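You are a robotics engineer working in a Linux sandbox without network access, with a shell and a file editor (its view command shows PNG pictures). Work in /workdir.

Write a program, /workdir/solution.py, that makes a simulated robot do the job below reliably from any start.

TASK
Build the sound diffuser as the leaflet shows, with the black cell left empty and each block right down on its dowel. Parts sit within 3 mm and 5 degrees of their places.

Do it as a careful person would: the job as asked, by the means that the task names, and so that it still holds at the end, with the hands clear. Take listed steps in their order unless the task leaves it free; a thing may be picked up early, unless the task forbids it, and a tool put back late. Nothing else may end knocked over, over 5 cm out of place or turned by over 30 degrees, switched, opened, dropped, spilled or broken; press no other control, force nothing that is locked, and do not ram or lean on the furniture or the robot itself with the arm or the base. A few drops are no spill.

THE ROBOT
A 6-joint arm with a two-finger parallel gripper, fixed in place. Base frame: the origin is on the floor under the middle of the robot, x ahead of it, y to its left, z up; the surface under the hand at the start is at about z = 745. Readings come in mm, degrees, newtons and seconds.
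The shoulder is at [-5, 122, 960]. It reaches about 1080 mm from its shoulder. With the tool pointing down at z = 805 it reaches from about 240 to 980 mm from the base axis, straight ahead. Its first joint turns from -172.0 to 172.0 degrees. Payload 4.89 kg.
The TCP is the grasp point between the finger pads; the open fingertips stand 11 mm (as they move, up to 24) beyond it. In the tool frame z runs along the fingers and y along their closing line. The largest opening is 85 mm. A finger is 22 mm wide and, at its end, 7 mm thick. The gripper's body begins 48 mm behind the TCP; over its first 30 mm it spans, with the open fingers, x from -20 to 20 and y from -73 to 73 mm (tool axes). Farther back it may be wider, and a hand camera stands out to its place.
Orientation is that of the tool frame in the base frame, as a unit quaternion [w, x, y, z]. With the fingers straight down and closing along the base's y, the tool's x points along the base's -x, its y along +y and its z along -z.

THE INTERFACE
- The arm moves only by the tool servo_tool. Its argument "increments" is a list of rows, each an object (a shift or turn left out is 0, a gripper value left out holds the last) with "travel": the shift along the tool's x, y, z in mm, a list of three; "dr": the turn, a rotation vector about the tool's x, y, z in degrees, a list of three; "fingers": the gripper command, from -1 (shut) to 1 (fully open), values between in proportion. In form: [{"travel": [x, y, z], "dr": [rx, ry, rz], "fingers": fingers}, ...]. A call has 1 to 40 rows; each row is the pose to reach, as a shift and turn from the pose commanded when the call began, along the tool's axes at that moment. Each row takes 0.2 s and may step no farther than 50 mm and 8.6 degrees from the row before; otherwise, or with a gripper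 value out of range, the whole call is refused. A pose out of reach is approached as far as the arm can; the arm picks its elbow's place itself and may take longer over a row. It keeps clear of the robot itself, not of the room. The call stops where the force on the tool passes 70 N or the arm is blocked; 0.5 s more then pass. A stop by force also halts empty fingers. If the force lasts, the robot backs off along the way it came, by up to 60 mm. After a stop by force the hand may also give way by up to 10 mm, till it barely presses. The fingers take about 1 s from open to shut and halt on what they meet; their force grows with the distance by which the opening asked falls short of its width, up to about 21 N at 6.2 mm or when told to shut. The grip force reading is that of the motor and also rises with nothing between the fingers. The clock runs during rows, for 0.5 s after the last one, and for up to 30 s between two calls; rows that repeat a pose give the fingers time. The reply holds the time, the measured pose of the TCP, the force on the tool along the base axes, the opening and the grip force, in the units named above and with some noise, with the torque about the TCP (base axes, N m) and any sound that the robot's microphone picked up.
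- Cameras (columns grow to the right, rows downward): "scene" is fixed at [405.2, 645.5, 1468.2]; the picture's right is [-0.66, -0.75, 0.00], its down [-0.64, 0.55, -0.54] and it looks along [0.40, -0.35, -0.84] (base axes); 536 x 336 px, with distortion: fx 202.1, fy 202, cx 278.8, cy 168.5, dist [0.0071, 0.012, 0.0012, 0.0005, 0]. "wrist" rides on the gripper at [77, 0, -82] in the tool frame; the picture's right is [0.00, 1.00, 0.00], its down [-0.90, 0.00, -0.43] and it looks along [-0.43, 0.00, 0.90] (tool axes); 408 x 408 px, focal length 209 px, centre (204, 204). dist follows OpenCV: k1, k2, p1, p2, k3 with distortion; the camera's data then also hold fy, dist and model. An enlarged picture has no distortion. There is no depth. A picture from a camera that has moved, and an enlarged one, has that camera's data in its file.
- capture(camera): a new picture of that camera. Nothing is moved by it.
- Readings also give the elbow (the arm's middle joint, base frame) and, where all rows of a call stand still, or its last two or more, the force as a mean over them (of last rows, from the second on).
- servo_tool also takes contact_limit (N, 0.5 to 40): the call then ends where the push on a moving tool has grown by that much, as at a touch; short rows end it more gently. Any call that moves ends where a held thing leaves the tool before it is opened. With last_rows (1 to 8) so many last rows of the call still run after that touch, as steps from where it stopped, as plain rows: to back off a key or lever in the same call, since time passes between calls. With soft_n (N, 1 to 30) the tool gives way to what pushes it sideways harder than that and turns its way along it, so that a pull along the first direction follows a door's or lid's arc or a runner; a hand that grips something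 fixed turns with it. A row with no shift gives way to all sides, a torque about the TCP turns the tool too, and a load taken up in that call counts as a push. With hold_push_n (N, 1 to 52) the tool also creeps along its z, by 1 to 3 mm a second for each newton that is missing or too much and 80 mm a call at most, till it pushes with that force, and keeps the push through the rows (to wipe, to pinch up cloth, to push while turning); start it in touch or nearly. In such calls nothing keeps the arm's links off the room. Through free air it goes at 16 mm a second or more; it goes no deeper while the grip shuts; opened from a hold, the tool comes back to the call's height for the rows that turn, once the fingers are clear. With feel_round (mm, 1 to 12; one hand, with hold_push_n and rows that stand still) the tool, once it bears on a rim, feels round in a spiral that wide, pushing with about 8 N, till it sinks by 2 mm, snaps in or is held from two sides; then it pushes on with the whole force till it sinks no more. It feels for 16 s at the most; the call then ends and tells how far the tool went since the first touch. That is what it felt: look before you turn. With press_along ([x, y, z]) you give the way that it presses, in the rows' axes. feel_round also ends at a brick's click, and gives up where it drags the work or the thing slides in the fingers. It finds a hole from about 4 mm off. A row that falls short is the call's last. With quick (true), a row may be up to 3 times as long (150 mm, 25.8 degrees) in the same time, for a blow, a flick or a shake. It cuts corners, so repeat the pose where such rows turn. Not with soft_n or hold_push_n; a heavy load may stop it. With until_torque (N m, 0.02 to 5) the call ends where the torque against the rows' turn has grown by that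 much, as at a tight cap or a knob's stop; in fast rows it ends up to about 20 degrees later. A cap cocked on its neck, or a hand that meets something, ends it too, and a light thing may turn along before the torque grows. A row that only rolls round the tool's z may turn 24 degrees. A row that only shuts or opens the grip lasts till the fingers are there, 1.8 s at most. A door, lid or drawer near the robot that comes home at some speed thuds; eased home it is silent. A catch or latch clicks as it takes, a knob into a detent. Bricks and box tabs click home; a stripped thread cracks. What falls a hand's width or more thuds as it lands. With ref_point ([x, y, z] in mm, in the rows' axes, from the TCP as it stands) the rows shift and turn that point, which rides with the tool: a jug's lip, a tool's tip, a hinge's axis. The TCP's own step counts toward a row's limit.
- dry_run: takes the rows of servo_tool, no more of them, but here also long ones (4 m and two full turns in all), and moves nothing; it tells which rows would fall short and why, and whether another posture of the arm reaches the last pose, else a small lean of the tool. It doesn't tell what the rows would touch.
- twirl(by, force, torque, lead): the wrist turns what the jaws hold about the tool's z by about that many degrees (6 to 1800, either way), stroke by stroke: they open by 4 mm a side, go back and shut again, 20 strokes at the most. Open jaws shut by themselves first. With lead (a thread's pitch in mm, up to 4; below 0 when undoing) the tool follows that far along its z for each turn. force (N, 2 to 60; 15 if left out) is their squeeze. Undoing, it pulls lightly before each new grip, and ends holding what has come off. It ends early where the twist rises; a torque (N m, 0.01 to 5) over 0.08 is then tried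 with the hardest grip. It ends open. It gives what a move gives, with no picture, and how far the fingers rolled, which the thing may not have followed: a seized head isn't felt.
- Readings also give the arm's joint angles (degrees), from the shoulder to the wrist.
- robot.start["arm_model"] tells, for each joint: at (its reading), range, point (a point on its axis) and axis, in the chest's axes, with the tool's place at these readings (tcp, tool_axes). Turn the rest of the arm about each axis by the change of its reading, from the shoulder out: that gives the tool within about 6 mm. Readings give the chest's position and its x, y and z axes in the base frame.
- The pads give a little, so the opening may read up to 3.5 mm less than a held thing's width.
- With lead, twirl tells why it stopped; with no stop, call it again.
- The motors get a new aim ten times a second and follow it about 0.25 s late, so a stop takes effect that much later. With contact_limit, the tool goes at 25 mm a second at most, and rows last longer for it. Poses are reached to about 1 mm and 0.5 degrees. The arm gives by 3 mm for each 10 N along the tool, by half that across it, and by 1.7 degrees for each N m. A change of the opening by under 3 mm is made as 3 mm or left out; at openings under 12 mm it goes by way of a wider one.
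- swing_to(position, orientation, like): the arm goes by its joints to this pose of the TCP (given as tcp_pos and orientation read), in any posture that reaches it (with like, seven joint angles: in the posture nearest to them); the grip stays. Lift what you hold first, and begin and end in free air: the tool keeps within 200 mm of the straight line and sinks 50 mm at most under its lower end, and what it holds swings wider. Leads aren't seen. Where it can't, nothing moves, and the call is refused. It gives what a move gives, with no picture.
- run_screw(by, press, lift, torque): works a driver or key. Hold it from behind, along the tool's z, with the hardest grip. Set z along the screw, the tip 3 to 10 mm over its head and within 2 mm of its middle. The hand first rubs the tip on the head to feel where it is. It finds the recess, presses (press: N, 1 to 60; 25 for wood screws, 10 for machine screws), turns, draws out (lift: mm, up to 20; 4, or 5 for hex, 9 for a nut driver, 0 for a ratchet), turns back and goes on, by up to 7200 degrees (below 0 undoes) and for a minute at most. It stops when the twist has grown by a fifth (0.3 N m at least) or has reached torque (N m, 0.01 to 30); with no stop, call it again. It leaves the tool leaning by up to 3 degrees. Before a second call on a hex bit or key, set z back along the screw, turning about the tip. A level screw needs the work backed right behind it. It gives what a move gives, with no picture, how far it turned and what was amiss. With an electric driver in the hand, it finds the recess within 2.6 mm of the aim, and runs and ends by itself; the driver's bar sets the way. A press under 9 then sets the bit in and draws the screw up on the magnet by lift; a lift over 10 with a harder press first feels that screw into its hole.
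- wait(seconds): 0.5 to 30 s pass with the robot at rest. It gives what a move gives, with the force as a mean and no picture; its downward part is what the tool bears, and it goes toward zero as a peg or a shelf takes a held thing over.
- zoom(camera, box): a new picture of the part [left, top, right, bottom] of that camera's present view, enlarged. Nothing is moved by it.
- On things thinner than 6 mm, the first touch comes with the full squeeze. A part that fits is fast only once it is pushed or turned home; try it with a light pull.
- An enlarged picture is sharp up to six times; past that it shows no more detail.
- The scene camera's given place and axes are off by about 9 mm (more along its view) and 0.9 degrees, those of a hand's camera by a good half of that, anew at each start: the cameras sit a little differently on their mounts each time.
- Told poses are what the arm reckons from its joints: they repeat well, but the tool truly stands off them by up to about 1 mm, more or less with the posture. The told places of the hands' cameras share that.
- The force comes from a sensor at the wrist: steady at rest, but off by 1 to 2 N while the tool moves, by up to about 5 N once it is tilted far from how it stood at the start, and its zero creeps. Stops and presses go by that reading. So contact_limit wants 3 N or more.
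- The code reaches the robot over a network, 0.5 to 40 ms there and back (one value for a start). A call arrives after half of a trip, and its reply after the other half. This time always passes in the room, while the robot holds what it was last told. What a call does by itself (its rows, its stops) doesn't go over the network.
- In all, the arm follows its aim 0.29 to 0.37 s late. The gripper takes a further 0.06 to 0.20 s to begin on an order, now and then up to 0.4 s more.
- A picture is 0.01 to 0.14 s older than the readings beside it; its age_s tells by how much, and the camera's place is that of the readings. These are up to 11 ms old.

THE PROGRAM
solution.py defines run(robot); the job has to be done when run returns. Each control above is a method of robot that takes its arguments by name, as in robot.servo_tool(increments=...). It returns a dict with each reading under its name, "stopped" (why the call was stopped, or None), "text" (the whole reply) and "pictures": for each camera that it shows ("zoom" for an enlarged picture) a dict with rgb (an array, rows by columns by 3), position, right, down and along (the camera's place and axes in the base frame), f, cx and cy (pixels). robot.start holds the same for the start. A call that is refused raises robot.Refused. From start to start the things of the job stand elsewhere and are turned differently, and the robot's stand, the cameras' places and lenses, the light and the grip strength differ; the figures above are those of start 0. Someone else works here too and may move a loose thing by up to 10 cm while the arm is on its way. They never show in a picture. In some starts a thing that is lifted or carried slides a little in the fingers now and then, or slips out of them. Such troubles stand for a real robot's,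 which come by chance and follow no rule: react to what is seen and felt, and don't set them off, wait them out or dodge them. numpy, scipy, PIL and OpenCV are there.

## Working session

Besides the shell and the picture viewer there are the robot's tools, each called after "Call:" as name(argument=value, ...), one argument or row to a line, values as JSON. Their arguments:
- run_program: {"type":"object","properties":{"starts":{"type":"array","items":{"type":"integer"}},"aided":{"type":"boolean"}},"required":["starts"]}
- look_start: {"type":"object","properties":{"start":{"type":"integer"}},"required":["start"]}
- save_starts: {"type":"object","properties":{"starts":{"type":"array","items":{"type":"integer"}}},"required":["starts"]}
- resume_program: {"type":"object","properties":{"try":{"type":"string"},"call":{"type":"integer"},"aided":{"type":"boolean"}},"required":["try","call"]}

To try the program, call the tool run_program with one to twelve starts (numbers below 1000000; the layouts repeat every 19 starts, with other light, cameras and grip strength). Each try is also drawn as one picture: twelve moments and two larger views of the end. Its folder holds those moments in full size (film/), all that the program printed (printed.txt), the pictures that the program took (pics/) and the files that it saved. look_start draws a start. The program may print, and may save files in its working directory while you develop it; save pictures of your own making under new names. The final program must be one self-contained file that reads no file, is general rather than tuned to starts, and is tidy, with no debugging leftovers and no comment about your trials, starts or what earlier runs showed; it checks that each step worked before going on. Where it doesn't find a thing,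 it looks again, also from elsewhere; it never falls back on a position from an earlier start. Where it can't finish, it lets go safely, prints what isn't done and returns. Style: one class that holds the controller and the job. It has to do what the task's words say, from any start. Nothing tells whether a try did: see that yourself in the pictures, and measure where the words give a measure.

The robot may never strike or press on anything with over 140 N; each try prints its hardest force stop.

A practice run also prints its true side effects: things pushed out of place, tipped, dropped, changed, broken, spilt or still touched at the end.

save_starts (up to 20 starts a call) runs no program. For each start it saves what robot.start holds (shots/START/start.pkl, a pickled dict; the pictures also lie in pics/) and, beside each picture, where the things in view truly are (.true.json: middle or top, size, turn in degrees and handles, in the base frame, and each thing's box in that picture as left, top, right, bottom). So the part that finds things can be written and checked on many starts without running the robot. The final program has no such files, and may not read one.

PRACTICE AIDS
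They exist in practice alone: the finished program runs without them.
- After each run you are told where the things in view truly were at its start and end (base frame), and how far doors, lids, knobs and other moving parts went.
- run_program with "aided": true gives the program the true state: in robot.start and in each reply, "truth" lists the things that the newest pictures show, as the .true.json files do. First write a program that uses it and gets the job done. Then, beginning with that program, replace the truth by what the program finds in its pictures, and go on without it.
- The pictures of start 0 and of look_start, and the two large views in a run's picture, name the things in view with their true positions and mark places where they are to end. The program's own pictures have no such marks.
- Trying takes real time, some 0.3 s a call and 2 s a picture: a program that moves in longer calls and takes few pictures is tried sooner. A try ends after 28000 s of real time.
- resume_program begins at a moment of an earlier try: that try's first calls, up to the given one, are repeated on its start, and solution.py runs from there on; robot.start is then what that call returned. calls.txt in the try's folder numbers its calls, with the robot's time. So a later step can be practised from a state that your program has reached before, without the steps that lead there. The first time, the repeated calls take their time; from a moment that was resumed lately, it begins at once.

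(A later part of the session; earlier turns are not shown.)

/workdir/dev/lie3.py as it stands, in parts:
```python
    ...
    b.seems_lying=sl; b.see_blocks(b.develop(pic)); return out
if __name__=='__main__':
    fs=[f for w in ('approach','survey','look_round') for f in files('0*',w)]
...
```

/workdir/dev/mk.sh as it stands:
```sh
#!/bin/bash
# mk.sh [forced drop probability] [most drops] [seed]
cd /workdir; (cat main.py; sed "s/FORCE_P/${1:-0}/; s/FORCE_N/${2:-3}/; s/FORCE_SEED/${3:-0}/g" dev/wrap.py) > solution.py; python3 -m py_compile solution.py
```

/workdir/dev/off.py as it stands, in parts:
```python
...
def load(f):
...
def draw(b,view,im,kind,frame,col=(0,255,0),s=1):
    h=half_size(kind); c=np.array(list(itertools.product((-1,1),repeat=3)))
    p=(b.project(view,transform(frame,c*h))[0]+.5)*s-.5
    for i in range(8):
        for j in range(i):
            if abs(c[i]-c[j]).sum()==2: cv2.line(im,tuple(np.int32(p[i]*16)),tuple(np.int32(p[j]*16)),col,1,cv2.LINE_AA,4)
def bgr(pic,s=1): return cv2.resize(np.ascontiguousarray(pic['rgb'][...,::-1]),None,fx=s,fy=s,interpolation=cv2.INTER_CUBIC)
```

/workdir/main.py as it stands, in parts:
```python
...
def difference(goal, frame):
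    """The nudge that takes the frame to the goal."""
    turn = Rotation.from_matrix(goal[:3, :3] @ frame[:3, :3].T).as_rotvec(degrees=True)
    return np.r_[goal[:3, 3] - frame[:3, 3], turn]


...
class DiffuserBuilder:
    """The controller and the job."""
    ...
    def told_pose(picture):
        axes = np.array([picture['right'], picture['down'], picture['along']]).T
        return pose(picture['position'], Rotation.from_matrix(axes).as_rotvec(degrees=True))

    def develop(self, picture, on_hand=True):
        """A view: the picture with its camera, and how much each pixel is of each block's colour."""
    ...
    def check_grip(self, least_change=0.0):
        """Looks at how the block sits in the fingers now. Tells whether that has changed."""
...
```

View /workdir/dev/m1.png

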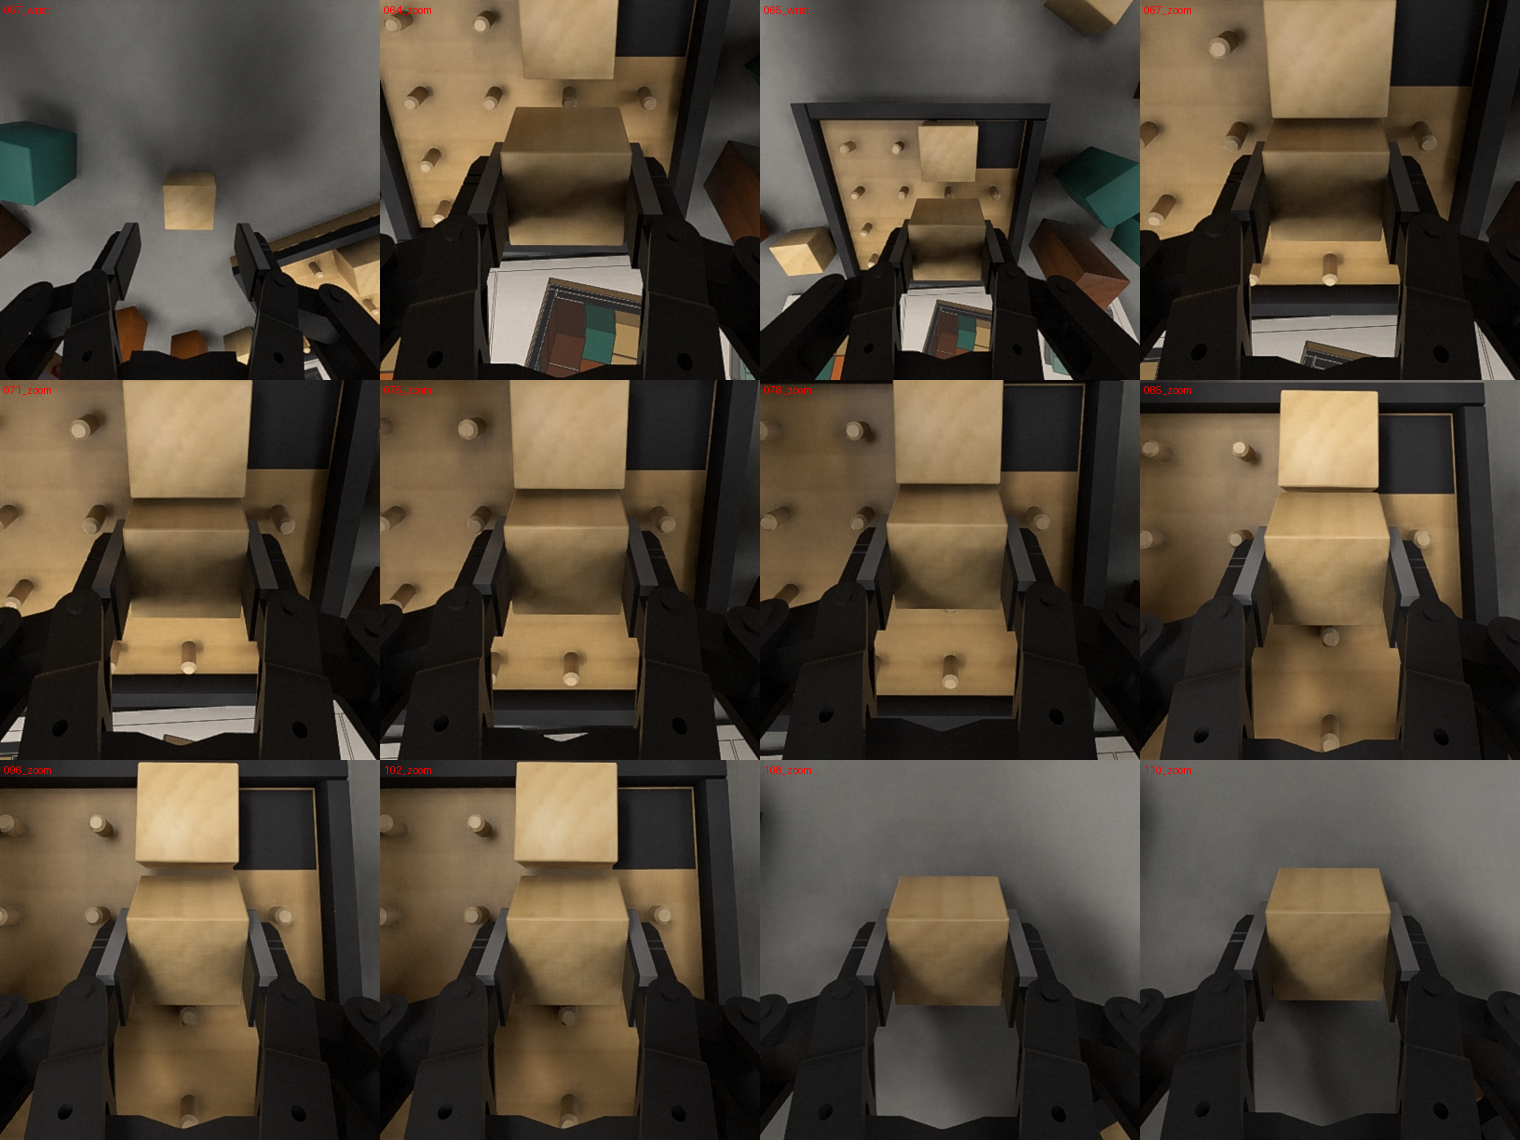

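```bash
cd /workdir && cat dev/wrap.py && cat dev/off.py && cat dev/ev.sh && dev/mk.sh 0 0 0
```

```text
# ---- practice logging (not part of the final program)
import time as _time, pickle as _pickle, traceback as _tb
_LOG = open('log.txt', 'w', buffering=1)
np.set_printoptions(suppress=True, precision=2, linewidth=200)
_S = SimpleNamespace(t=0.0, calls=0, truth=None, depth=0, reply=None)
def _log(*a): print(f'[{_S.calls:3d} {_S.t:6.1f}]' + ' ' * _S.depth, *a, file=_LOG)
def _p(T): return f'({T[0,3]:.1f},{T[1,3]:.1f},{T[2,3]:.1f} yaw {bearing(T[:3,0]):.1f} tilt {np.degrees(np.arccos(np.clip(T[2,2],-1,1))):.1f})'
def _f(x):
    if isinstance(x, np.ndarray): return _p(x) if x.shape == (4, 4) else str(x) if x.size < 7 else 'arr'
    if isinstance(x, (float, np.floating)): return f'{x:.2f}'
    if isinstance(x, list) and x and hasattr(x[0], 'told'): return f'{len(x)} views'
    if isinstance(x, (tuple, list)): return '(' + ','.join(_f(y) for y in x[:6]) + ')'
    if isinstance(x, SimpleNamespace):
        d = vars(x)
        if 'told' in d: return 'view'
        if 'lift' in d: return f'grasp[k{x.block.kind} for {x.purpose} at {_p(x.block.pose)} tool {_p(x.tool)} lean {x.load.lean} w {x.load.width:.0f} {getattr(x, "holds", grips).__name__} hold {x.load.hold:.0f} open {x.opening} cost {x.cost:.0f}]'
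        if 'way' in d and 'block' in d: return f'drag[k{x.block.kind} at {_p(x.block.pose)} tool {_p(x.tool)} open {x.opening} way {x.way}]'
        if 'kinds' in d: return f'map[{x.kinds.tolist()} doubt {x.doubt:.3f}]'
        return '{' + ','.join(f'{k}={_f(v)}' for k, v in d.items() if k != 'seen_from') + '}'
    if callable(x): return getattr(x, '__name__', 'fn')
    return str(x)
_S.known = []
def _watch(truth, first=False):
    for t in truth or []:
        if 'diffuser' not in t['name']: continue
        c = np.array(t['centre'])
        if not any(n == t['name'] and np.linalg.norm(c - o) < 2.5 for n, o in _S.known):
            _S.known.append((t['name'], c))
            if not first: _log('TRUTH new', t['name'], c, 'yaw', t['yaw'], 'tilt', t['tilt'])
class _Robot:
    def __init__(s, r): s._r = r; s.start = r.start; s.Refused = r.Refused; _S.truth = r.start.get('truth')
    def __getattr__(s, n):
        f = getattr(s._r, n)
        def g(**k):
            r = f(**k); _S.calls += 1; _S.t = r.get('t', _S.t); _S.reply = r
            if r.get('pictures') and r.get('truth') is not None: _S.truth = r['truth']; _watch(r['truth'])
            snd = [l for l in r['text'].split('\n') if 'sound' in l or 'heard' in l or 'thud' in l]
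            if n == 'servo_tool' and (r['stopped'] or snd): _log('stop:', (r['stopped'] or '')[:110], r['tcp_pos'], 'F', r['force'], 'gap', r['finger_gap'], snd or '')
            return r
        return g
def _true(T):
    if not _S.truth: return ''
    t = min(_S.truth, key=lambda t: np.linalg.norm(np.array(t['centre']) - T[:3, 3]))
    return f"true {t['name'].split()[0]} d={np.array(t['centre']) - T[:3,3]} dyaw={(t['yaw'] - bearing(T[:3,0]) + 45) % 90 - 45:.1f} tilt={t['tilt']}"
def _wrap(name, after=None, before=None, quiet=False):
    if not hasattr(DiffuserBuilder, name): return
    f = getattr(DiffuserBuilder, name)
    def g(self, *a, **k):
        pre = before(self, *a) if before else None
        t0 = _time.process_time(); _S.depth += 1
        try: r = f(self, *a, **k)
        finally: _S.depth -= 1
        if not (quiet and quiet(r)): _log(name, '' if name in ('seems_lying', 'approach', 'pick', 'plan_move', 'measure_card') else _f(a), '->', _f(r), after(self, r, pre, *a) if after else '', f'cpu {_time.process_time() - t0:.1f}')
        return r
    setattr(DiffuserBuilder, name, g)
for _n in 'find_board find_leaflet spot_map plan_move approach pick park drag inspect_end insert lower regain_board'.split(): _wrap(_n)
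_wrap('travel', quiet=bool)
_wrap('seems_lying', quiet=lambda r: not r)
_wrap('plan_step')
_wrap('measure_card', lambda s, r, p, *a: f'card_left {s.card_left}')
_wrap('calibrate', lambda s, r, p: f'mount {difference(s.mount_error, np.eye(4))} board {_p(s.board)} black {s.black_cell}')
_wrap('survey', lambda s, r, p, *a: f'leaflet {_p(s.leaflet)} {_rss()} spots {len(s.spots)} missing {s.missing()}\n' + '\n'.join(f'      k{b.kind} {_p(b.pose)} doubt {b.doubt:.1f} ' + _true0(b.pose) for b in s.loose))
_wrap('see_blocks', lambda s, r, p, v: f'n={len(s.loose)} (was {len(p)}) fresh {sum(b.seen_from is v.told for b in s.loose)} ' + ' '.join(f'NEW k{b.kind}{_p(b.pose)}' for b in s.loose if not any(b is o for o in p) and s.placed) + ' '.join(f' GONE k{b.kind}{_p(b.pose)}' for b in p if not any(b is o for o in s.loose)), lambda s, v: list(s.loose))
_wrap('check_grip', lambda s, r, p, *a: f'change {difference(s.held.grip, p)} ' + _true(s.tool @ s.held.grip) + _m(), lambda s, *a: s.held.grip.copy())
_wrap('check_board', lambda s, r, p, *a: f'change {difference(s.board, p)[[0,1,2,5]]} share {_S.fit[1]:.2f}', lambda s, *a: s.board.copy())
_wrap('is_seated', lambda s, r, p, c, *a: _true(s.seat(c, s.pattern[c])) + _m() + f' off {difference(_S.match.pose, s.seat(c, s.pattern[c]))}')
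_wrap('look_round', lambda s, r, p, *a: f'missing {s.missing()} placed {len(s.placed)}')
_wrap('find_fallen', lambda s, r, p, *a: ('FOUND ' + _true(r) if r is not None else 'last') + _m())
_wrap('find_hole', lambda s, r, p, v, b: ('KEEP ' if b.pose is _S.hb[1] else 'FLIP ') + str(b.pose[:3, 2]), lambda s, v, b: setattr(_S, 'hb', (b, b.pose)), quiet=lambda r: _S.hb[0].pose is _S.hb[1] and _S.hb[0].seen_from is not None)
_fit = DiffuserBuilder.fit
def _fit2(self, *a, **k):
    r = _fit(self, *a, **k); _S.fit = r; return r
DiffuserBuilder.fit = _fit2
_loc = DiffuserBuilder.locate
def _loc2(self, *a, **k):
    _S.match = _loc(self, *a, **k); return _S.match
DiffuserBuilder.locate = _loc2
def _m():
    m = _S.match; return f' [seen {m.seen:.2f} col {m.colour:.2f} edg {m.edges:.2f} spill {m.spill:.2f}]'
_FORCE = FORCE_P
_hold = DiffuserBuilder.hold_over
def _hold2(self, target, rise):
    if not hasattr(_S, 'rng'): _S.rng = np.random.default_rng(int(abs(self.board[0, 3] * 1000)) + FORCE_SEED); _S.drops = 0
    if _S.rng.random() < _FORCE and _S.drops < FORCE_N:
        path = self.route(shifted(target, UP * rise) @ np.linalg.inv(self.held.grip), WIDTH)
        if path and len(path) > 6:
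            _S.drops += 1
            k = int(_S.rng.integers(4, min(len(path), 39) + 1))
            if FORCE_SEED >= 100:
                over = [i for i, f in enumerate(path[:37]) if i > 2 and abs(transform(np.linalg.inv(self.board), f[:3, 3])[:2]).max() < 85]
                if not over: _S.drops -= 1; return _hold(self, target, rise)
                k = min(len(path), over[int(_S.rng.integers((len(over) + 1) // 2))] + 1)
            rows = []
            for i, frame in enumerate(path[:k]):
                step = difference(np.linalg.inv(self.aim) @ frame, np.eye(4))
                rows.append({'travel': step[:3].tolist(), 'dr': step[3:].tolist()})
                if i >= k - 2: rows[-1]['fingers'] = 2 * 46 / 85 - 1
            if np.linalg.norm(rows[-1]['dr']) < 160:
                _log('FORCED DROP of kind', self.held.kind, 'at', _p(path[k - 2]))
                self.note(self.robot.servo_tool(increments=rows)); self.aim = self.tool.copy()
                self.held, self.amiss = None, self.tool[:3, 3]
                return False
    return _hold(self, target, rise)
DiffuserBuilder.hold_over = _hold2
if FORCE_SEED >= 200:
    _pm = DiffuserBuilder.plan_move
    @functools.lru_cache(None)
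    def ends(kind): return [l for l in nips(kind) if l.width != WIDTH]
    @functools.lru_cache(None)
    def weak(kind): return [l for l in nips(kind) if l.hold < 8]
    def _pm2(self, blocks):
        on = [b for b in blocks if abs(transform(np.linalg.inv(self.board), b.pose[:3, 3])[:2]).max() < 110]
        g = on and (_S.drops % 2 and self.plan_parking(on, holds=ends) or self.plan_parking(on, holds=weak))
        return g or _pm(self, blocks)
    DiffuserBuilder.plan_move = _pm2
import copy as _copy, os as _os
_dev = DiffuserBuilder.develop
def _dev2(self, picture, *a, **k):
    import sys
    st = {k: v for k, v in vars(self).items() if k not in ('robot', 'loose')}
    st['loose'] = [SimpleNamespace(**{k: (None if k == 'view' else v) for k, v in vars(b).items()}) for b in self.loose]
    pic = dict(picture); pic['rgb'] = cv2.imencode('.png', np.asarray(picture['rgb']))[1]
    f = sys._getframe(1); who = []
    while f: who.append(f.f_code.co_name); f = f.f_back
    who = [n for n in who if n not in ('g', 'look', 'run', 'build', '<genexpr>', '<listcomp>', 'views_of')][0]
    _pickle.dump(dict(state=st, picture=pic, truth=_S.truth, who=who), open(f'st_{_S.calls:03d}_{who}.pkl', 'wb'))
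    return _dev(self, picture, *a, **k)
DiffuserBuilder.develop = _dev2
_run = run
def _true0(T):
    keep, _S.truth = _S.truth, _S.truth0
    try: return _true(T)
    finally: _S.truth = keep
def run(robot):
    _S.truth0 = robot.start.get('truth'); _watch(_S.truth0, True)
    try: _run(_Robot(robot))
    except Exception: _log(_tb.format_exc()); raise
    finally: _log('memory', _rss())
"""Offline access to the states that the practice logger pickled."""
import pickle,glob,sys,json,numpy as np,cv2
sys.path.insert(0,'/workdir')
import main as M
from main import *
np.set_printoptions(suppress=True,precision=2,linewidth=200)
KIND={'short':0,'medium':1,'long':2,'longest':3}
def load(f):
    d=pickle.load(open(f,'rb')); b=object.__new__(M.DiffuserBuilder); vars(b).update(d['state'])
    if not hasattr(b,'failures'): b.failures=[]; b.amiss=None
    if not hasattr(b,'dice'):
        b.dice=np.random.default_rng(0); b.card_left=CARD_LEFT+8
        if b.leaflet is not None: b.leaflet=b.leaflet@pose((130,-3.5,0))
    if b.held is not None and not hasattr(b.held,'width'): b.held.width=40.0
    for k in b.loose: k.seen_from=None; k.berth=getattr(k,'berth',0.0); k.doubt=getattr(k,'doubt',5.0)
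    pic=dict(d['picture']); pic['rgb']=cv2.imdecode(pic['rgb'],1)
    truth=[SimpleNamespace(kind=KIND[t['name'].split()[0]],pose=pose(t['centre'],(0,0,t['yaw'])),tilt=t['tilt'],raw=t) for t in d['truth'] or [] if 'block' in t['name']]
    return b,pic,truth,d
def files(pat='*',who='*'): return sorted(glob.glob(f'/workdir/runs/{pat}/st_*_{who}.pkl'))
def draw(b,view,im,kind,frame,col=(0,255,0),s=1):
    h=half_size(kind); c=np.array(list(itertools.product((-1,1),repeat=3)))
    p=(b.project(view,transform(frame,c*h))[0]+.5)*s-.5
    for i in range(8):
        for j in range(i):
            if abs(c[i]-c[j]).sum()==2: cv2.line(im,tuple(np.int32(p[i]*16)),tuple(np.int32(p[j]*16)),col,1,cv2.LINE_AA,4)
def bgr(pic,s=1): return cv2.resize(np.ascontiguousarray(pic['rgb'][...,::-1]),None,fx=s,fy=s,interpolation=cv2.INTER_CUBIC)
#!/bin/bash
# events of note in a run's log
grep -E "FORCED|left the tool|FLIP|find_fallen|look_round|park|drag|inspect_end|plan_move|regain|travel|GONE|lower.*False|is_seated.*False|check_board.*False|approach.*None|pick.*False|plan_step.*None|seems_lying|Error|card_left|survey|tilt [1-9][0-9]+$" $1/log.txt | sed -E 's/ +/ /g; s/cpu 0\.[0-9]//' | cut -c1-${2:-210}
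```

Call:
run_program(
  starts=[611009,611005],
  aided=true,
)

```text
start 611009: the program ran to its end; ended at 507 s after 270 calls; force stops 0; side effects: none; picture: runs/037_start611009/film.png
truly, at the start (base frame, mm): diffuser board middle [758.0, 303.0, 759.0], turned -91.0 degrees; short diffuser block middle [595.0, 418.0, 760.0], turned -29.0 degrees; short diffuser block middle [574.0, 209.0, 760.0], turned -119.0 degrees; medium diffuser block middle [729.0, 452.0, 771.0], turned -47.0 degrees; short diffuser block middle [704.0, 151.0, 760.0], turned -69.0 degrees; long diffuser block middle [804.0, 439.0, 782.0], turned -105.0 degrees; short diffuser block middle [810.0, 166.0, 760.0], turned 97.0 degrees; long diffuser block middle [644.0, 497.0, 782.0], turned -93.0 degrees; medium diffuser block middle [486.0, 125.0, 771.0], turned 47.0 degrees; medium diffuser block middle [723.0, 548.0, 771.0], turned -86.0 degrees; longest diffuser block middle [699.0, 50.0, 793.0], turned -97.0 degrees; medium diffuser block middle [791.0, 528.0, 771.0], turned 91.0 degrees; longest diffuser block middle [781.0, 98.0, 793.0], turned -95.0 degrees; long diffuser block middle [645.0, 588.0, 782.0], turned -142.0 degrees; long diffuser block middle [519.0, 25.0, 782.0], turned -179.0 degrees; longest diffuser block middle [783.0, 609.0, 793.0], turned -101.0 degrees
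truly, at the end (base frame, mm): diffuser board middle [758.0, 302.0, 759.0], turned -91.0 degrees; short diffuser block middle [819.0, 281.0, 775.0], turned -90.0 degrees; short diffuser block middle [738.0, 323.0, 775.0], turned -91.0 degrees; medium diffuser block middle [696.0, 283.0, 786.0], turned -91.0 degrees; short diffuser block middle [697.0, 323.0, 775.0], turned -90.0 degrees; long diffuser block middle [820.0, 322.0, 797.0], turned -91.0 degrees; short diffuser block middle [821.0, 363.0, 775.0], turned 89.0 degrees; long diffuser block middle [738.0, 364.0, 797.0], turned -91.0 degrees; medium diffuser block middle [778.0, 282.0, 786.0], turned 89.0 degrees; medium diffuser block middle [778.0, 240.0, 786.0], turned 0.0 degrees; longest diffuser block middle [779.0, 322.0, 808.0], turned 179.0 degrees; medium diffuser block middle [819.0, 240.0, 786.0], turned 180.0 degrees; longest diffuser block middle [737.0, 282.0, 808.0], turned -91.0 degrees; long diffuser block middle [695.0, 241.0, 797.0], turned 180.0 degrees; long diffuser block middle [737.0, 241.0, 797.0], turned -91.0 degrees; longest diffuser block middle [779.0, 363.0, 808.0], turned 179.0 degrees
The diffuser is built.

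start 611005: the program ran to its end; ended at 507 s after 262 calls; force stops 0; side effects: none; picture: runs/037_start611005/film.png
truly, at the start (base frame, mm): diffuser board middle [740.0, 263.0, 759.0], turned 84.0 degrees; short diffuser block middle [692.0, 508.0, 760.0], turned -98.0 degrees; short diffuser block middle [552.0, 151.0, 760.0], turned -122.0 degrees; medium diffuser block middle [697.0, 420.0, 771.0], turned -59.0 degrees; short diffuser block middle [682.0, 97.0, 760.0], turned -98.0 degrees; long diffuser block middle [787.0, 426.0, 782.0], turned -114.0 degrees; short diffuser block middle [748.0, 76.0, 760.0], turned -110.0 degrees; long diffuser block middle [561.0, 364.0, 782.0], turned -85.0 degrees; medium diffuser block middle [445.0, 98.0, 771.0], turned 121.0 degrees; medium diffuser block middle [599.0, 493.0, 771.0], turned -105.0 degrees; longest diffuser block middle [679.0, 26.0, 793.0], turned 24.0 degrees; medium diffuser block middle [890.0, 493.0, 771.0], turned -119.0 degrees; longest diffuser block middle [827.0, 35.0, 793.0], turned -87.0 degrees; long diffuser block middle [582.0, 585.0, 782.0], turned -98.0 degrees; long diffuser block middle [556.0, -104.0, 782.0], turned 166.0 degrees; longest diffuser block middle [821.0, 637.0, 793.0], turned 162.0 degrees
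truly, at the end (base frame, mm): diffuser board middle [741.0, 263.0, 759.0], turned 84.0 degrees; short diffuser block middle [673.0, 209.0, 775.0], turned -96.0 degrees; short diffuser block middle [800.0, 235.0, 775.0], turned -96.0 degrees; medium diffuser block middle [804.0, 276.0, 786.0], turned -6.0 degrees; short diffuser block middle [759.0, 240.0, 775.0], turned 174.0 degrees; long diffuser block middle [678.0, 249.0, 797.0], turned -97.0 degrees; short diffuser block middle [682.0, 290.0, 775.0], turned -96.0 degrees; long diffuser block middle [809.0, 317.0, 797.0], turned -96.0 degrees; medium diffuser block middle [727.0, 326.0, 786.0], turned 174.0 degrees; medium diffuser block middle [722.0, 285.0, 786.0], turned 174.0 degrees; longest diffuser block middle [718.0, 245.0, 808.0], turned 84.0 degrees; medium diffuser block middle [687.0, 330.0, 786.0], turned -96.0 degrees; longest diffuser block middle [714.0, 204.0, 808.0], turned -96.0 degrees; long diffuser block middle [755.0, 199.0, 797.0], turned -96.0 degrees; long diffuser block middle [768.0, 322.0, 797.0], turned 84.0 degrees; longest diffuser block middle [764.0, 281.0, 808.0], turned -6.0 degrees
The diffuser is built.
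```

```bash
cd /workdir/runs && grep -nE "calibrate|check_grip|lower|approach ->|stop:" 037_start611009/log.txt | sed -E 's/ +/ /g' | cut -c1-260 | head -50; cat 036_start611009/pics/064_zoom.json; echo; cat 036_start611009/pics/065_wrist.json; ls 037_start611009 | head -40
```

```text
5:[ 21 33.3] calibrate () -> True mount [ 0.64 -2.61 0.33 -0.14 -0.01 -0.27] board (757.6,301.9,745.1 yaw -0.6 tilt 0.0) black (0, 3) cpu 0.6
32:[ 36 65.0] check_grip () -> True change [-0.74 -0.77 0.14 -0.06 0.07 -0.06] true short d=[0.46 0.67 0.26] dyaw=0.4 tilt=0 [seen 1.00 col 0.95 edg 0.97 spill 0.00] cpu 0.3
34:[ 38 68.9] stop: stopped in row 14: the force on the tool changed by as much as was asked; the commanded pose now lies on the r [695.9, 323.5, 790.8] F [-0.3, -0.1, 0.8] gap 40.1 
35:[ 38 68.9] lower ((696.2,323.1,775.1 yaw -0.6 tilt 0.0),20.00,arr) -> True cpu 0.0
50:[ 54 95.0] check_grip () -> True change [ 0.21 -0.81 0.18 -0.01 -0.19 -0.05] true short d=[ 0.37 0.61 -0.01] dyaw=-0.5 tilt=0 [seen 1.00 col 0.96 edg 0.88 spill 0.00] cpu 0.3
52:[ 56 100.2] stop: stopped in row 20: the force on the tool changed by as much as was asked; the commanded pose now lies on the r [737.2, 323.0, 790.3] F [-0.1, 0.2, 0.7] gap 40.1 
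53:[ 56 100.2] lower ((736.9,322.4,775.1 yaw -0.6 tilt 0.0),36.00,arr) -> True cpu 0.0
63:[ 68 121.7] check_grip () -> True change [-0.43 -0.75 0.34 -0.02 0.01 -0.06] true short d=[ 0.8 1.18 -0.14] dyaw=0.4 tilt=0 [seen 1.00 col 1.00 edg 0.91 spill 0.00] cpu 0.3
65:[ 70 125.7] stop: stopped in row 14: the force on the tool changed by as much as was asked; the commanded pose now lies on the r [818.8, 281.4, 791.1] F [-0.2, -0.1, 1.0] gap 40.1 
66:[ 70 125.7] lower ((818.4,280.5,775.1 yaw -0.5 tilt 0.0),20.00,arr) -> True cpu 0.0
76:[ 82 147.8] check_grip () -> True change [-0.21 -0.89 0.01 -0.03 -1.36 -0.07] true short d=[ 0.57 -0.43 -0.17] dyaw=-0.7 tilt=0 [seen 1.00 col 1.00 edg 0.95 spill 0.10] cpu 0.3
78:[ 84 151.5] stop: stopped in row 14: the force on the tool changed by as much as was asked; the commanded pose now lies on the r [820.5, 363.0, 795.4] F [-0.5, 0.2, 0.9] gap 40.1 
79:[ 84 151.5] lower ((819.2,363.2,775.1 yaw -90.6 tilt 0.0),20.00,arr) -> True cpu 0.0
89:[ 96 173.1] check_grip () -> True change [-0.18 -0.84 0.4 -0.05 -0.16 -0.02] true medium d=[ 0.62 -0.34 0.12] dyaw=-0.7 tilt=0 [seen 1.00 col 1.00 edg 0.99 spill 0.00] cpu 0.3
91:[ 98 178.2] stop: stopped in row 20: the force on the tool changed by as much as was asked; the commanded pose now lies on the r [696.5, 283.3, 803.1] F [-0.2, 0.3, 0.4] gap 40.1 
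92:[ 98 178.2] lower ((695.9,282.9,786.1 yaw -90.5 tilt 0.0),36.00,arr) -> True cpu 0.0
102:[110 200.5] check_grip () -> True change [ 0.48 -1.03 5.46 -0.1 -0.26 -0.05] true medium d=[0.71 1.22 0.17] dyaw=-0.7 tilt=0 [seen 1.00 col 0.89 edg 0.77 spill 0.00] cpu 0.3
104:[112 205.4] stop: stopped in row 19: the force on the tool changed by as much as was asked; the commanded pose now lies on the r [778.2, 282.2, 807.6] F [0.0, -0.1, 0.8] gap 40.1 
105:[112 205.4] lower ((777.6,281.0,786.1 yaw -0.5 tilt 0.0),36.00,arr) -> True cpu 0.0
115:[124 227.7] check_grip () -> True change [-0.01 -0.45 0.11 -0.12 -0.29 -0.01] true medium d=[-0.03 0.18 0.03] dyaw=-0.4 tilt=0 [seen 1.00 col 1.00 edg 1.00 spill 0.00] cpu 0.3
117:[126 234.6] stop: stopped in row 29: the force on the tool changed by as much as was asked; the commanded pose now lies on the r [777.5, 239.9, 801.9] F [0.1, 0.5, 0.4] gap 40.1 
118:[126 234.6] lower ((777.8,240.0,786.1 yaw 89.6 tilt 0.0),58.00,arr) -> True cpu 0.0
128:[138 257.0] check_grip () -> True change [-0.99 -0.62 0.09 -0.09 -0.09 -0.03] true medium d=[ 0.27 -0.42 0.11] dyaw=0.3 tilt=0 [seen 1.00 col 0.91 edg 0.99 spill 0.00] cpu 0.3
130:[140 263.9] stop: stopped in row 29: the force on the tool changed by as much as was asked; the commanded pose now lies on the r [819.8, 239.9, 815.1] F [-0.2, 0.2, 0.5] gap 40.1 
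131:[140 263.9] lower ((819.0,240.2,786.1 yaw 179.5 tilt 0.0),58.00,arr) -> True cpu 0.0
141:[152 286.6] check_grip () -> True change [ 0.26 -0.37 1.05 -0.27 0.17 0.01] true long d=[-0.07 0.04 0.47] dyaw=0.3 tilt=0 [seen 1.00 col 0.81 edg 0.99 spill 0.00] cpu 0.3
143:[154 293.4] stop: stopped in row 28: the force on the tool changed by as much as was asked; the commanded pose now lies on the r [695.5, 240.9, 825.1] F [-0.1, 0.2, 0.6] gap 40.1 
144:[154 293.4] lower ((695.9,240.9,797.1 yaw 89.6 tilt 0.0),58.00,arr) -> True cpu 0.0
154:[166 314.7] check_grip () -> True change [-0.37 -0.31 0.56 -0.1 0.21 0.04] true long d=[-0.09 -0.68 0.08] dyaw=-0.3 tilt=0 [seen 1.00 col 0.82 edg 0.99 spill 0.02] cpu 0.3
156:[168 321.8] stop: stopped in row 31: the force on the tool changed by as much as was asked; the commanded pose now lies on the r [737.7, 240.2, 836.0] F [0.3, 0.7, 0.4] gap 40.1 
158:[169 321.8] check_grip (2.00) -> False change [0. 0. 0. 0. 0. 0.] true long d=[-0.49 0.32 0.58] dyaw=-0.3 tilt=0 [seen 0.59 col 0.91 edg 1.00 spill 0.00] cpu 0.3
159:[171 324.7] stop: stopped in row 5: the force on the tool changed by as much as was asked; the commanded pose now lies on the ro [738.5, 240.1, 836.4] F [-0.2, 0.8, 0.2] gap 40.1 
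160:[172 324.7] check_grip (2.00) -> False change [0. 0. 0. 0. 0. 0.] true long d=[-0.18 -0.41 0.18] dyaw=0.3 tilt=0 [seen 0.80 col 0.68 edg 1.00 spill 0.00] cpu 0.3
161:[174 327.7] stop: stopped in row 6: the force on the tool changed by as much as was asked; the commanded pose now lies on the ro [736.6, 240.5, 835.6] F [0.1, 0.5, -0.5] gap 40.1 
162:[175 327.7] check_grip (2.00) -> False change [0. 0. 0. 0. 0. 0.] true long d=[-0.28 0.19 -0.02] dyaw=0.3 tilt=0 [seen 0.59 col 0.87 edg 1.00 spill 0.00] cpu 0.3
163:[177 331.6] stop: stopped in row 9: the force on the tool changed by as much as was asked; the commanded pose now lies on the ro [736.7, 240.6, 824.3] F [0.2, 0.1, 0.9] gap 40.1 
164:[177 331.6] lower ((736.7,240.5,797.1 yaw 179.5 tilt 0.0),80.00,arr) -> True cpu 1.0
174:[189 352.5] check_grip () -> True change [-0.24 -0.35 0.07 -0.12 0.09 0.07] true long d=[ 0.22 -0.65 0.09] dyaw=-0.5 tilt=0 [seen 1.00 col 0.76 edg 0.96 spill 0.03] cpu 0.3
176:[191 357.6] stop: stopped in row 20: the force on the tool changed by as much as was asked; the commanded pose now lies on the r [739.1, 363.4, 824.6] F [0.2, 0.0, 0.8] gap 40.1 
177:[191 357.6] lower ((738.2,363.9,797.1 yaw 179.5 tilt 0.0),36.00,arr) -> True cpu 0.0
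187:[203 376.3] check_grip () -> True change [-0.38 -0.37 0.05 -0.28 -0.09 0.02] true long d=[ 0.4 -0.47 0.27] dyaw=-0.3 tilt=0 [seen 1.00 col 0.78 edg 1.00 spill 0.01] cpu 0.3
189:[205 383.3] stop: stopped in row 29: the force on the tool changed by as much as was asked; the commanded pose now lies on the r [819.9, 321.4, 824.7] F [0.1, 0.1, 0.8] gap 40.1 
190:[205 383.3] lower ((819.3,321.9,797.1 yaw 179.3 tilt 0.0),58.00,arr) -> True cpu 0.0
200:[217 404.1] check_grip () -> True change [-0.16 -0.06 0.17 -0.31 0.01 -0.01] true longest d=[-0.4 0.69 0.39] dyaw=-0.2 tilt=0 [seen 1.00 col 0.92 edg 0.97 spill 0.00] cpu 0.3
202:[219 412.1] stop: stopped in row 34: the force on the tool changed by as much as was asked; the commanded pose now lies on the r [736.9, 280.5, 846.3] F [0.6, 0.3, 1.4] gap 40.1 
203:[219 412.1] lower ((736.8,281.0,808.1 yaw 89.4 tilt 0.0),80.00,arr) -> True cpu 0.0
213:[231 433.5] check_grip () -> True change [ 2.67 0.03 -4.93 0.06 -1.27 -0.04] true longest d=[ 3.58 -0.04 -5.12] dyaw=0.3 tilt=1 [seen 1.00 col 0.98 edg 0.87 spill 0.00] cpu 0.3
215:[233 441.4] stop: stopped in row 35: the force on the tool changed by as much as was asked; the commanded pose now lies on the r [780.1, 321.9, 847.1] F [-0.4, 0.5, 0.7] gap 40.1 
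217:[234 441.4] check_grip (2.00) -> True change [3.67 0.02 0.75 0.24 4.16 0.14] true longest d=[ 6.84 0.02 -3.94] dyaw=0.4 tilt=2 [seen 0.83 col 1.00 edg 0.78 spill 0.02] cpu 0.4
218:[236 446.0] stop: stopped in row 10: the force on the tool changed by as much as was asked; the commanded pose now lies on the r [782.1, 321.7, 920.1] F [0.3, 0.3, 0.7] gap 40.1 
{"position": [660.6, 323.6, 924.6], "right": [0.0125, 0.9999, 0.0003], "down": [0.9015, -0.0114, 0.4327], "along": [0.4326, -0.0051, -0.9016], "f": 351.3, "cx": 205.4, "cy": 99.9, "age_s": 0.034}
{"position": [660.6, 323.6, 924.7], "right": [0.0125, 0.9999, 0.0003], "down": [0.9015, -0.0114, 0.4328], "along": [0.4327, -0.0051, -0.9016], "f": 208.6, "cx": 204.0, "cy": 204.0, "age_s": 0.054}calls.txt
film
film.png
log.txt
pics
printed.txt
solution.py
st_000_find_board.pkl
st_002_find_board.pkl
st_004_find_leaflet.pkl
st_005_find_leaflet.pkl
st_007_calibrate.pkl
st_009_calibrate.pkl
st_011_calibrate.pkl
st_013_calibrate.pkl
st_015_calibrate.pkl
st_017_calibrate.pkl
st_019_calibrate.pkl
st_021_calibrate.pkl
st_023_survey.pkl
st_025_survey.pkl
st_027_survey.pkl
st_029_approach.pkl
st_031_approach.pkl
st_036_check_grip.pkl
st_037_insert.pkl
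st_041_is_seated.pkl
st_043_approach.pkl
st_045_approach.pkl
st_047_approach.pkl
st_049_approach.pkl
st_054_check_grip.pkl
st_055_insert.pkl
st_059_is_seated.pkl
st_061_approach.pkl
st_063_approach.pkl
st_068_check_grip.pkl
st_069_insert.pkl
st_073_is_seated.pkl
st_075_approach.pkl
```

```bash
cd /workdir/dev && cat > gr.py <<'EOF'
from off import *
from PIL import Image
def pic_of(d,n):
    p=json.load(open(d+n+'.json')); p['rgb']=np.array(Image.open(d+n+'.png').convert('RGB')); return p
def replay(state,d,names,out,board=None):
    b,_,_,_=load(state); b.opening=40.1; ims=[]; b.loose=[]; b.placed={}
    g0=b.held.grip.copy()
    for i,n in enumerate(names):
        p=pic_of(d,n); b.tool=b.told_pose(p)@np.linalg.inv(b.mount)
        view=b.develop(p); b.look=lambda *a:view
        ms=[]; loc=M.DiffuserBuilder.locate
        def l(*a,**k):
            m=loc(b,*a,**k); ms.append(m); return m
        b.locate=l
        before=b.held.grip.copy(); r=b.check_grip(0 if i==0 else 2.0)
        print(n,'tool',b.tool[:3,3],'tilt %.1f'%np.degrees(np.arccos(-b.tool[2,2])),r,'total',difference(b.held.grip,g0),' | '.join('%s sc %.2f col %.2f edg %.2f sp %.2f'%(difference(np.linalg.inv(view.tool)@m.pose,g0)[[0,2,4]],m.score,m.colour,m.edges,m.spill) for m in ms))
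        im=bgr(p); draw(b,view,im,b.held.kind,view.tool@before,(255,0,0)); draw(b,view,im,b.held.kind,view.tool@b.held.grip); ims.append(im)
    while len(ims)%4: ims.append(0*ims[0])
    cv2.imwrite(out,np.vstack([np.hstack(ims[i:i+4]) for i in range(0,len(ims),4)]))
if __name__=='__main__':
    replay('/workdir/runs/037_start611009/st_054_check_grip.pkl','/workdir/runs/036_start611009/pics/',['064_zoom','067_zoom','071_zoom','075_zoom','078_zoom','082_zoom','085_zoom','089_zoom'],'m1.png')
EOF
OMP_NUM_THREADS=1 python3 gr.py
```

```text
064_zoom tool [738.33 322.95 843.29] tilt 0.3 True total [ 0.79 -0.95  0.69 -0.04 -0.19 -0.04] [ 0.79  0.69 -0.19] sc 1.14 col 0.92 edg 0.95 sp 0.00 | [ 3.93 -4.95 -2.04] sc 0.97 col 0.94 edg 0.85 sp 0.00
067_zoom tool [741.53 321.97 803.87] tilt 2.6 True total [-0.13 -1.02 -4.39 -0.03 -9.21 -0.06] [0.95 0.62 0.26] sc 0.88 col 1.00 edg 0.74 sp 0.00 | [-0.13 -4.39 -9.21] sc 1.13 col 0.98 edg 0.88 sp 0.00
071_zoom tool [741.34 322.62 801.95] tilt 5.5 True total [  1.02  -1.25  -7.25  -0.02 -11.12  -0.08] [  1.02  -7.25 -11.12] sc 1.00 col 0.99 edg 0.81 sp 0.00 | [  2.52  -9.92 -11.97] sc 1.12 col 0.99 edg 0.87 sp 0.00
075_zoom tool [741.73 321.82 803.06] tilt 11.5 True total [  0.64  -1.24  -8.42  -0.02 -13.86  -0.06] [  0.64  -8.42 -13.86] sc 0.88 col 1.00 edg 0.74 sp 0.00 | [  0.67   1.49 -20.16] sc 1.03 col 1.00 edg 0.81 sp 0.00
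078_zoom tool [743.23 322.49 803.77] tilt 16.0 True total [-0.12 -1.07  1.49 -0.05 -0.73 -0.  ] [-0.58 -3.56 -9.22] sc 0.78 col 1.00 edg 0.69 sp 0.00 | [-0.12  1.49 -0.73] sc 1.28 col 1.00 edg 0.94 sp 0.00
082_zoom tool [746.04 322.43 806.48] tilt 30.9 False total [-0.12 -1.07  1.49 -0.05 -0.73 -0.  ] [0.95 0.58 0.35] sc 1.29 col 1.00 edg 0.95 sp 0.00 | [0.95 0.59 0.29] sc 1.29 col 1.00 edg 0.95 sp 0.00
085_zoom tool [749.64 322.54 803.11] tilt 32.6 True total [ 0.81 -1.12  0.58 -0.05  1.54 -0.04] [0.81 0.58 1.54] sc 1.35 col 1.00 edg 0.97 sp 0.00 | [0.84 0.55 1.57] sc 1.35 col 1.00 edg 0.97 sp 0.00
089_zoom tool [750.27 322.97 802.91] tilt 34.7 False total [ 0.81 -1.12  0.58 -0.05  1.54 -0.04] [0.81 0.56 1.35] sc 1.35 col 1.00 edg 0.98 sp 0.00 | [0.84 0.54 1.28] sc 1.35 col 1.00 edg 0.98 sp 0.00
```

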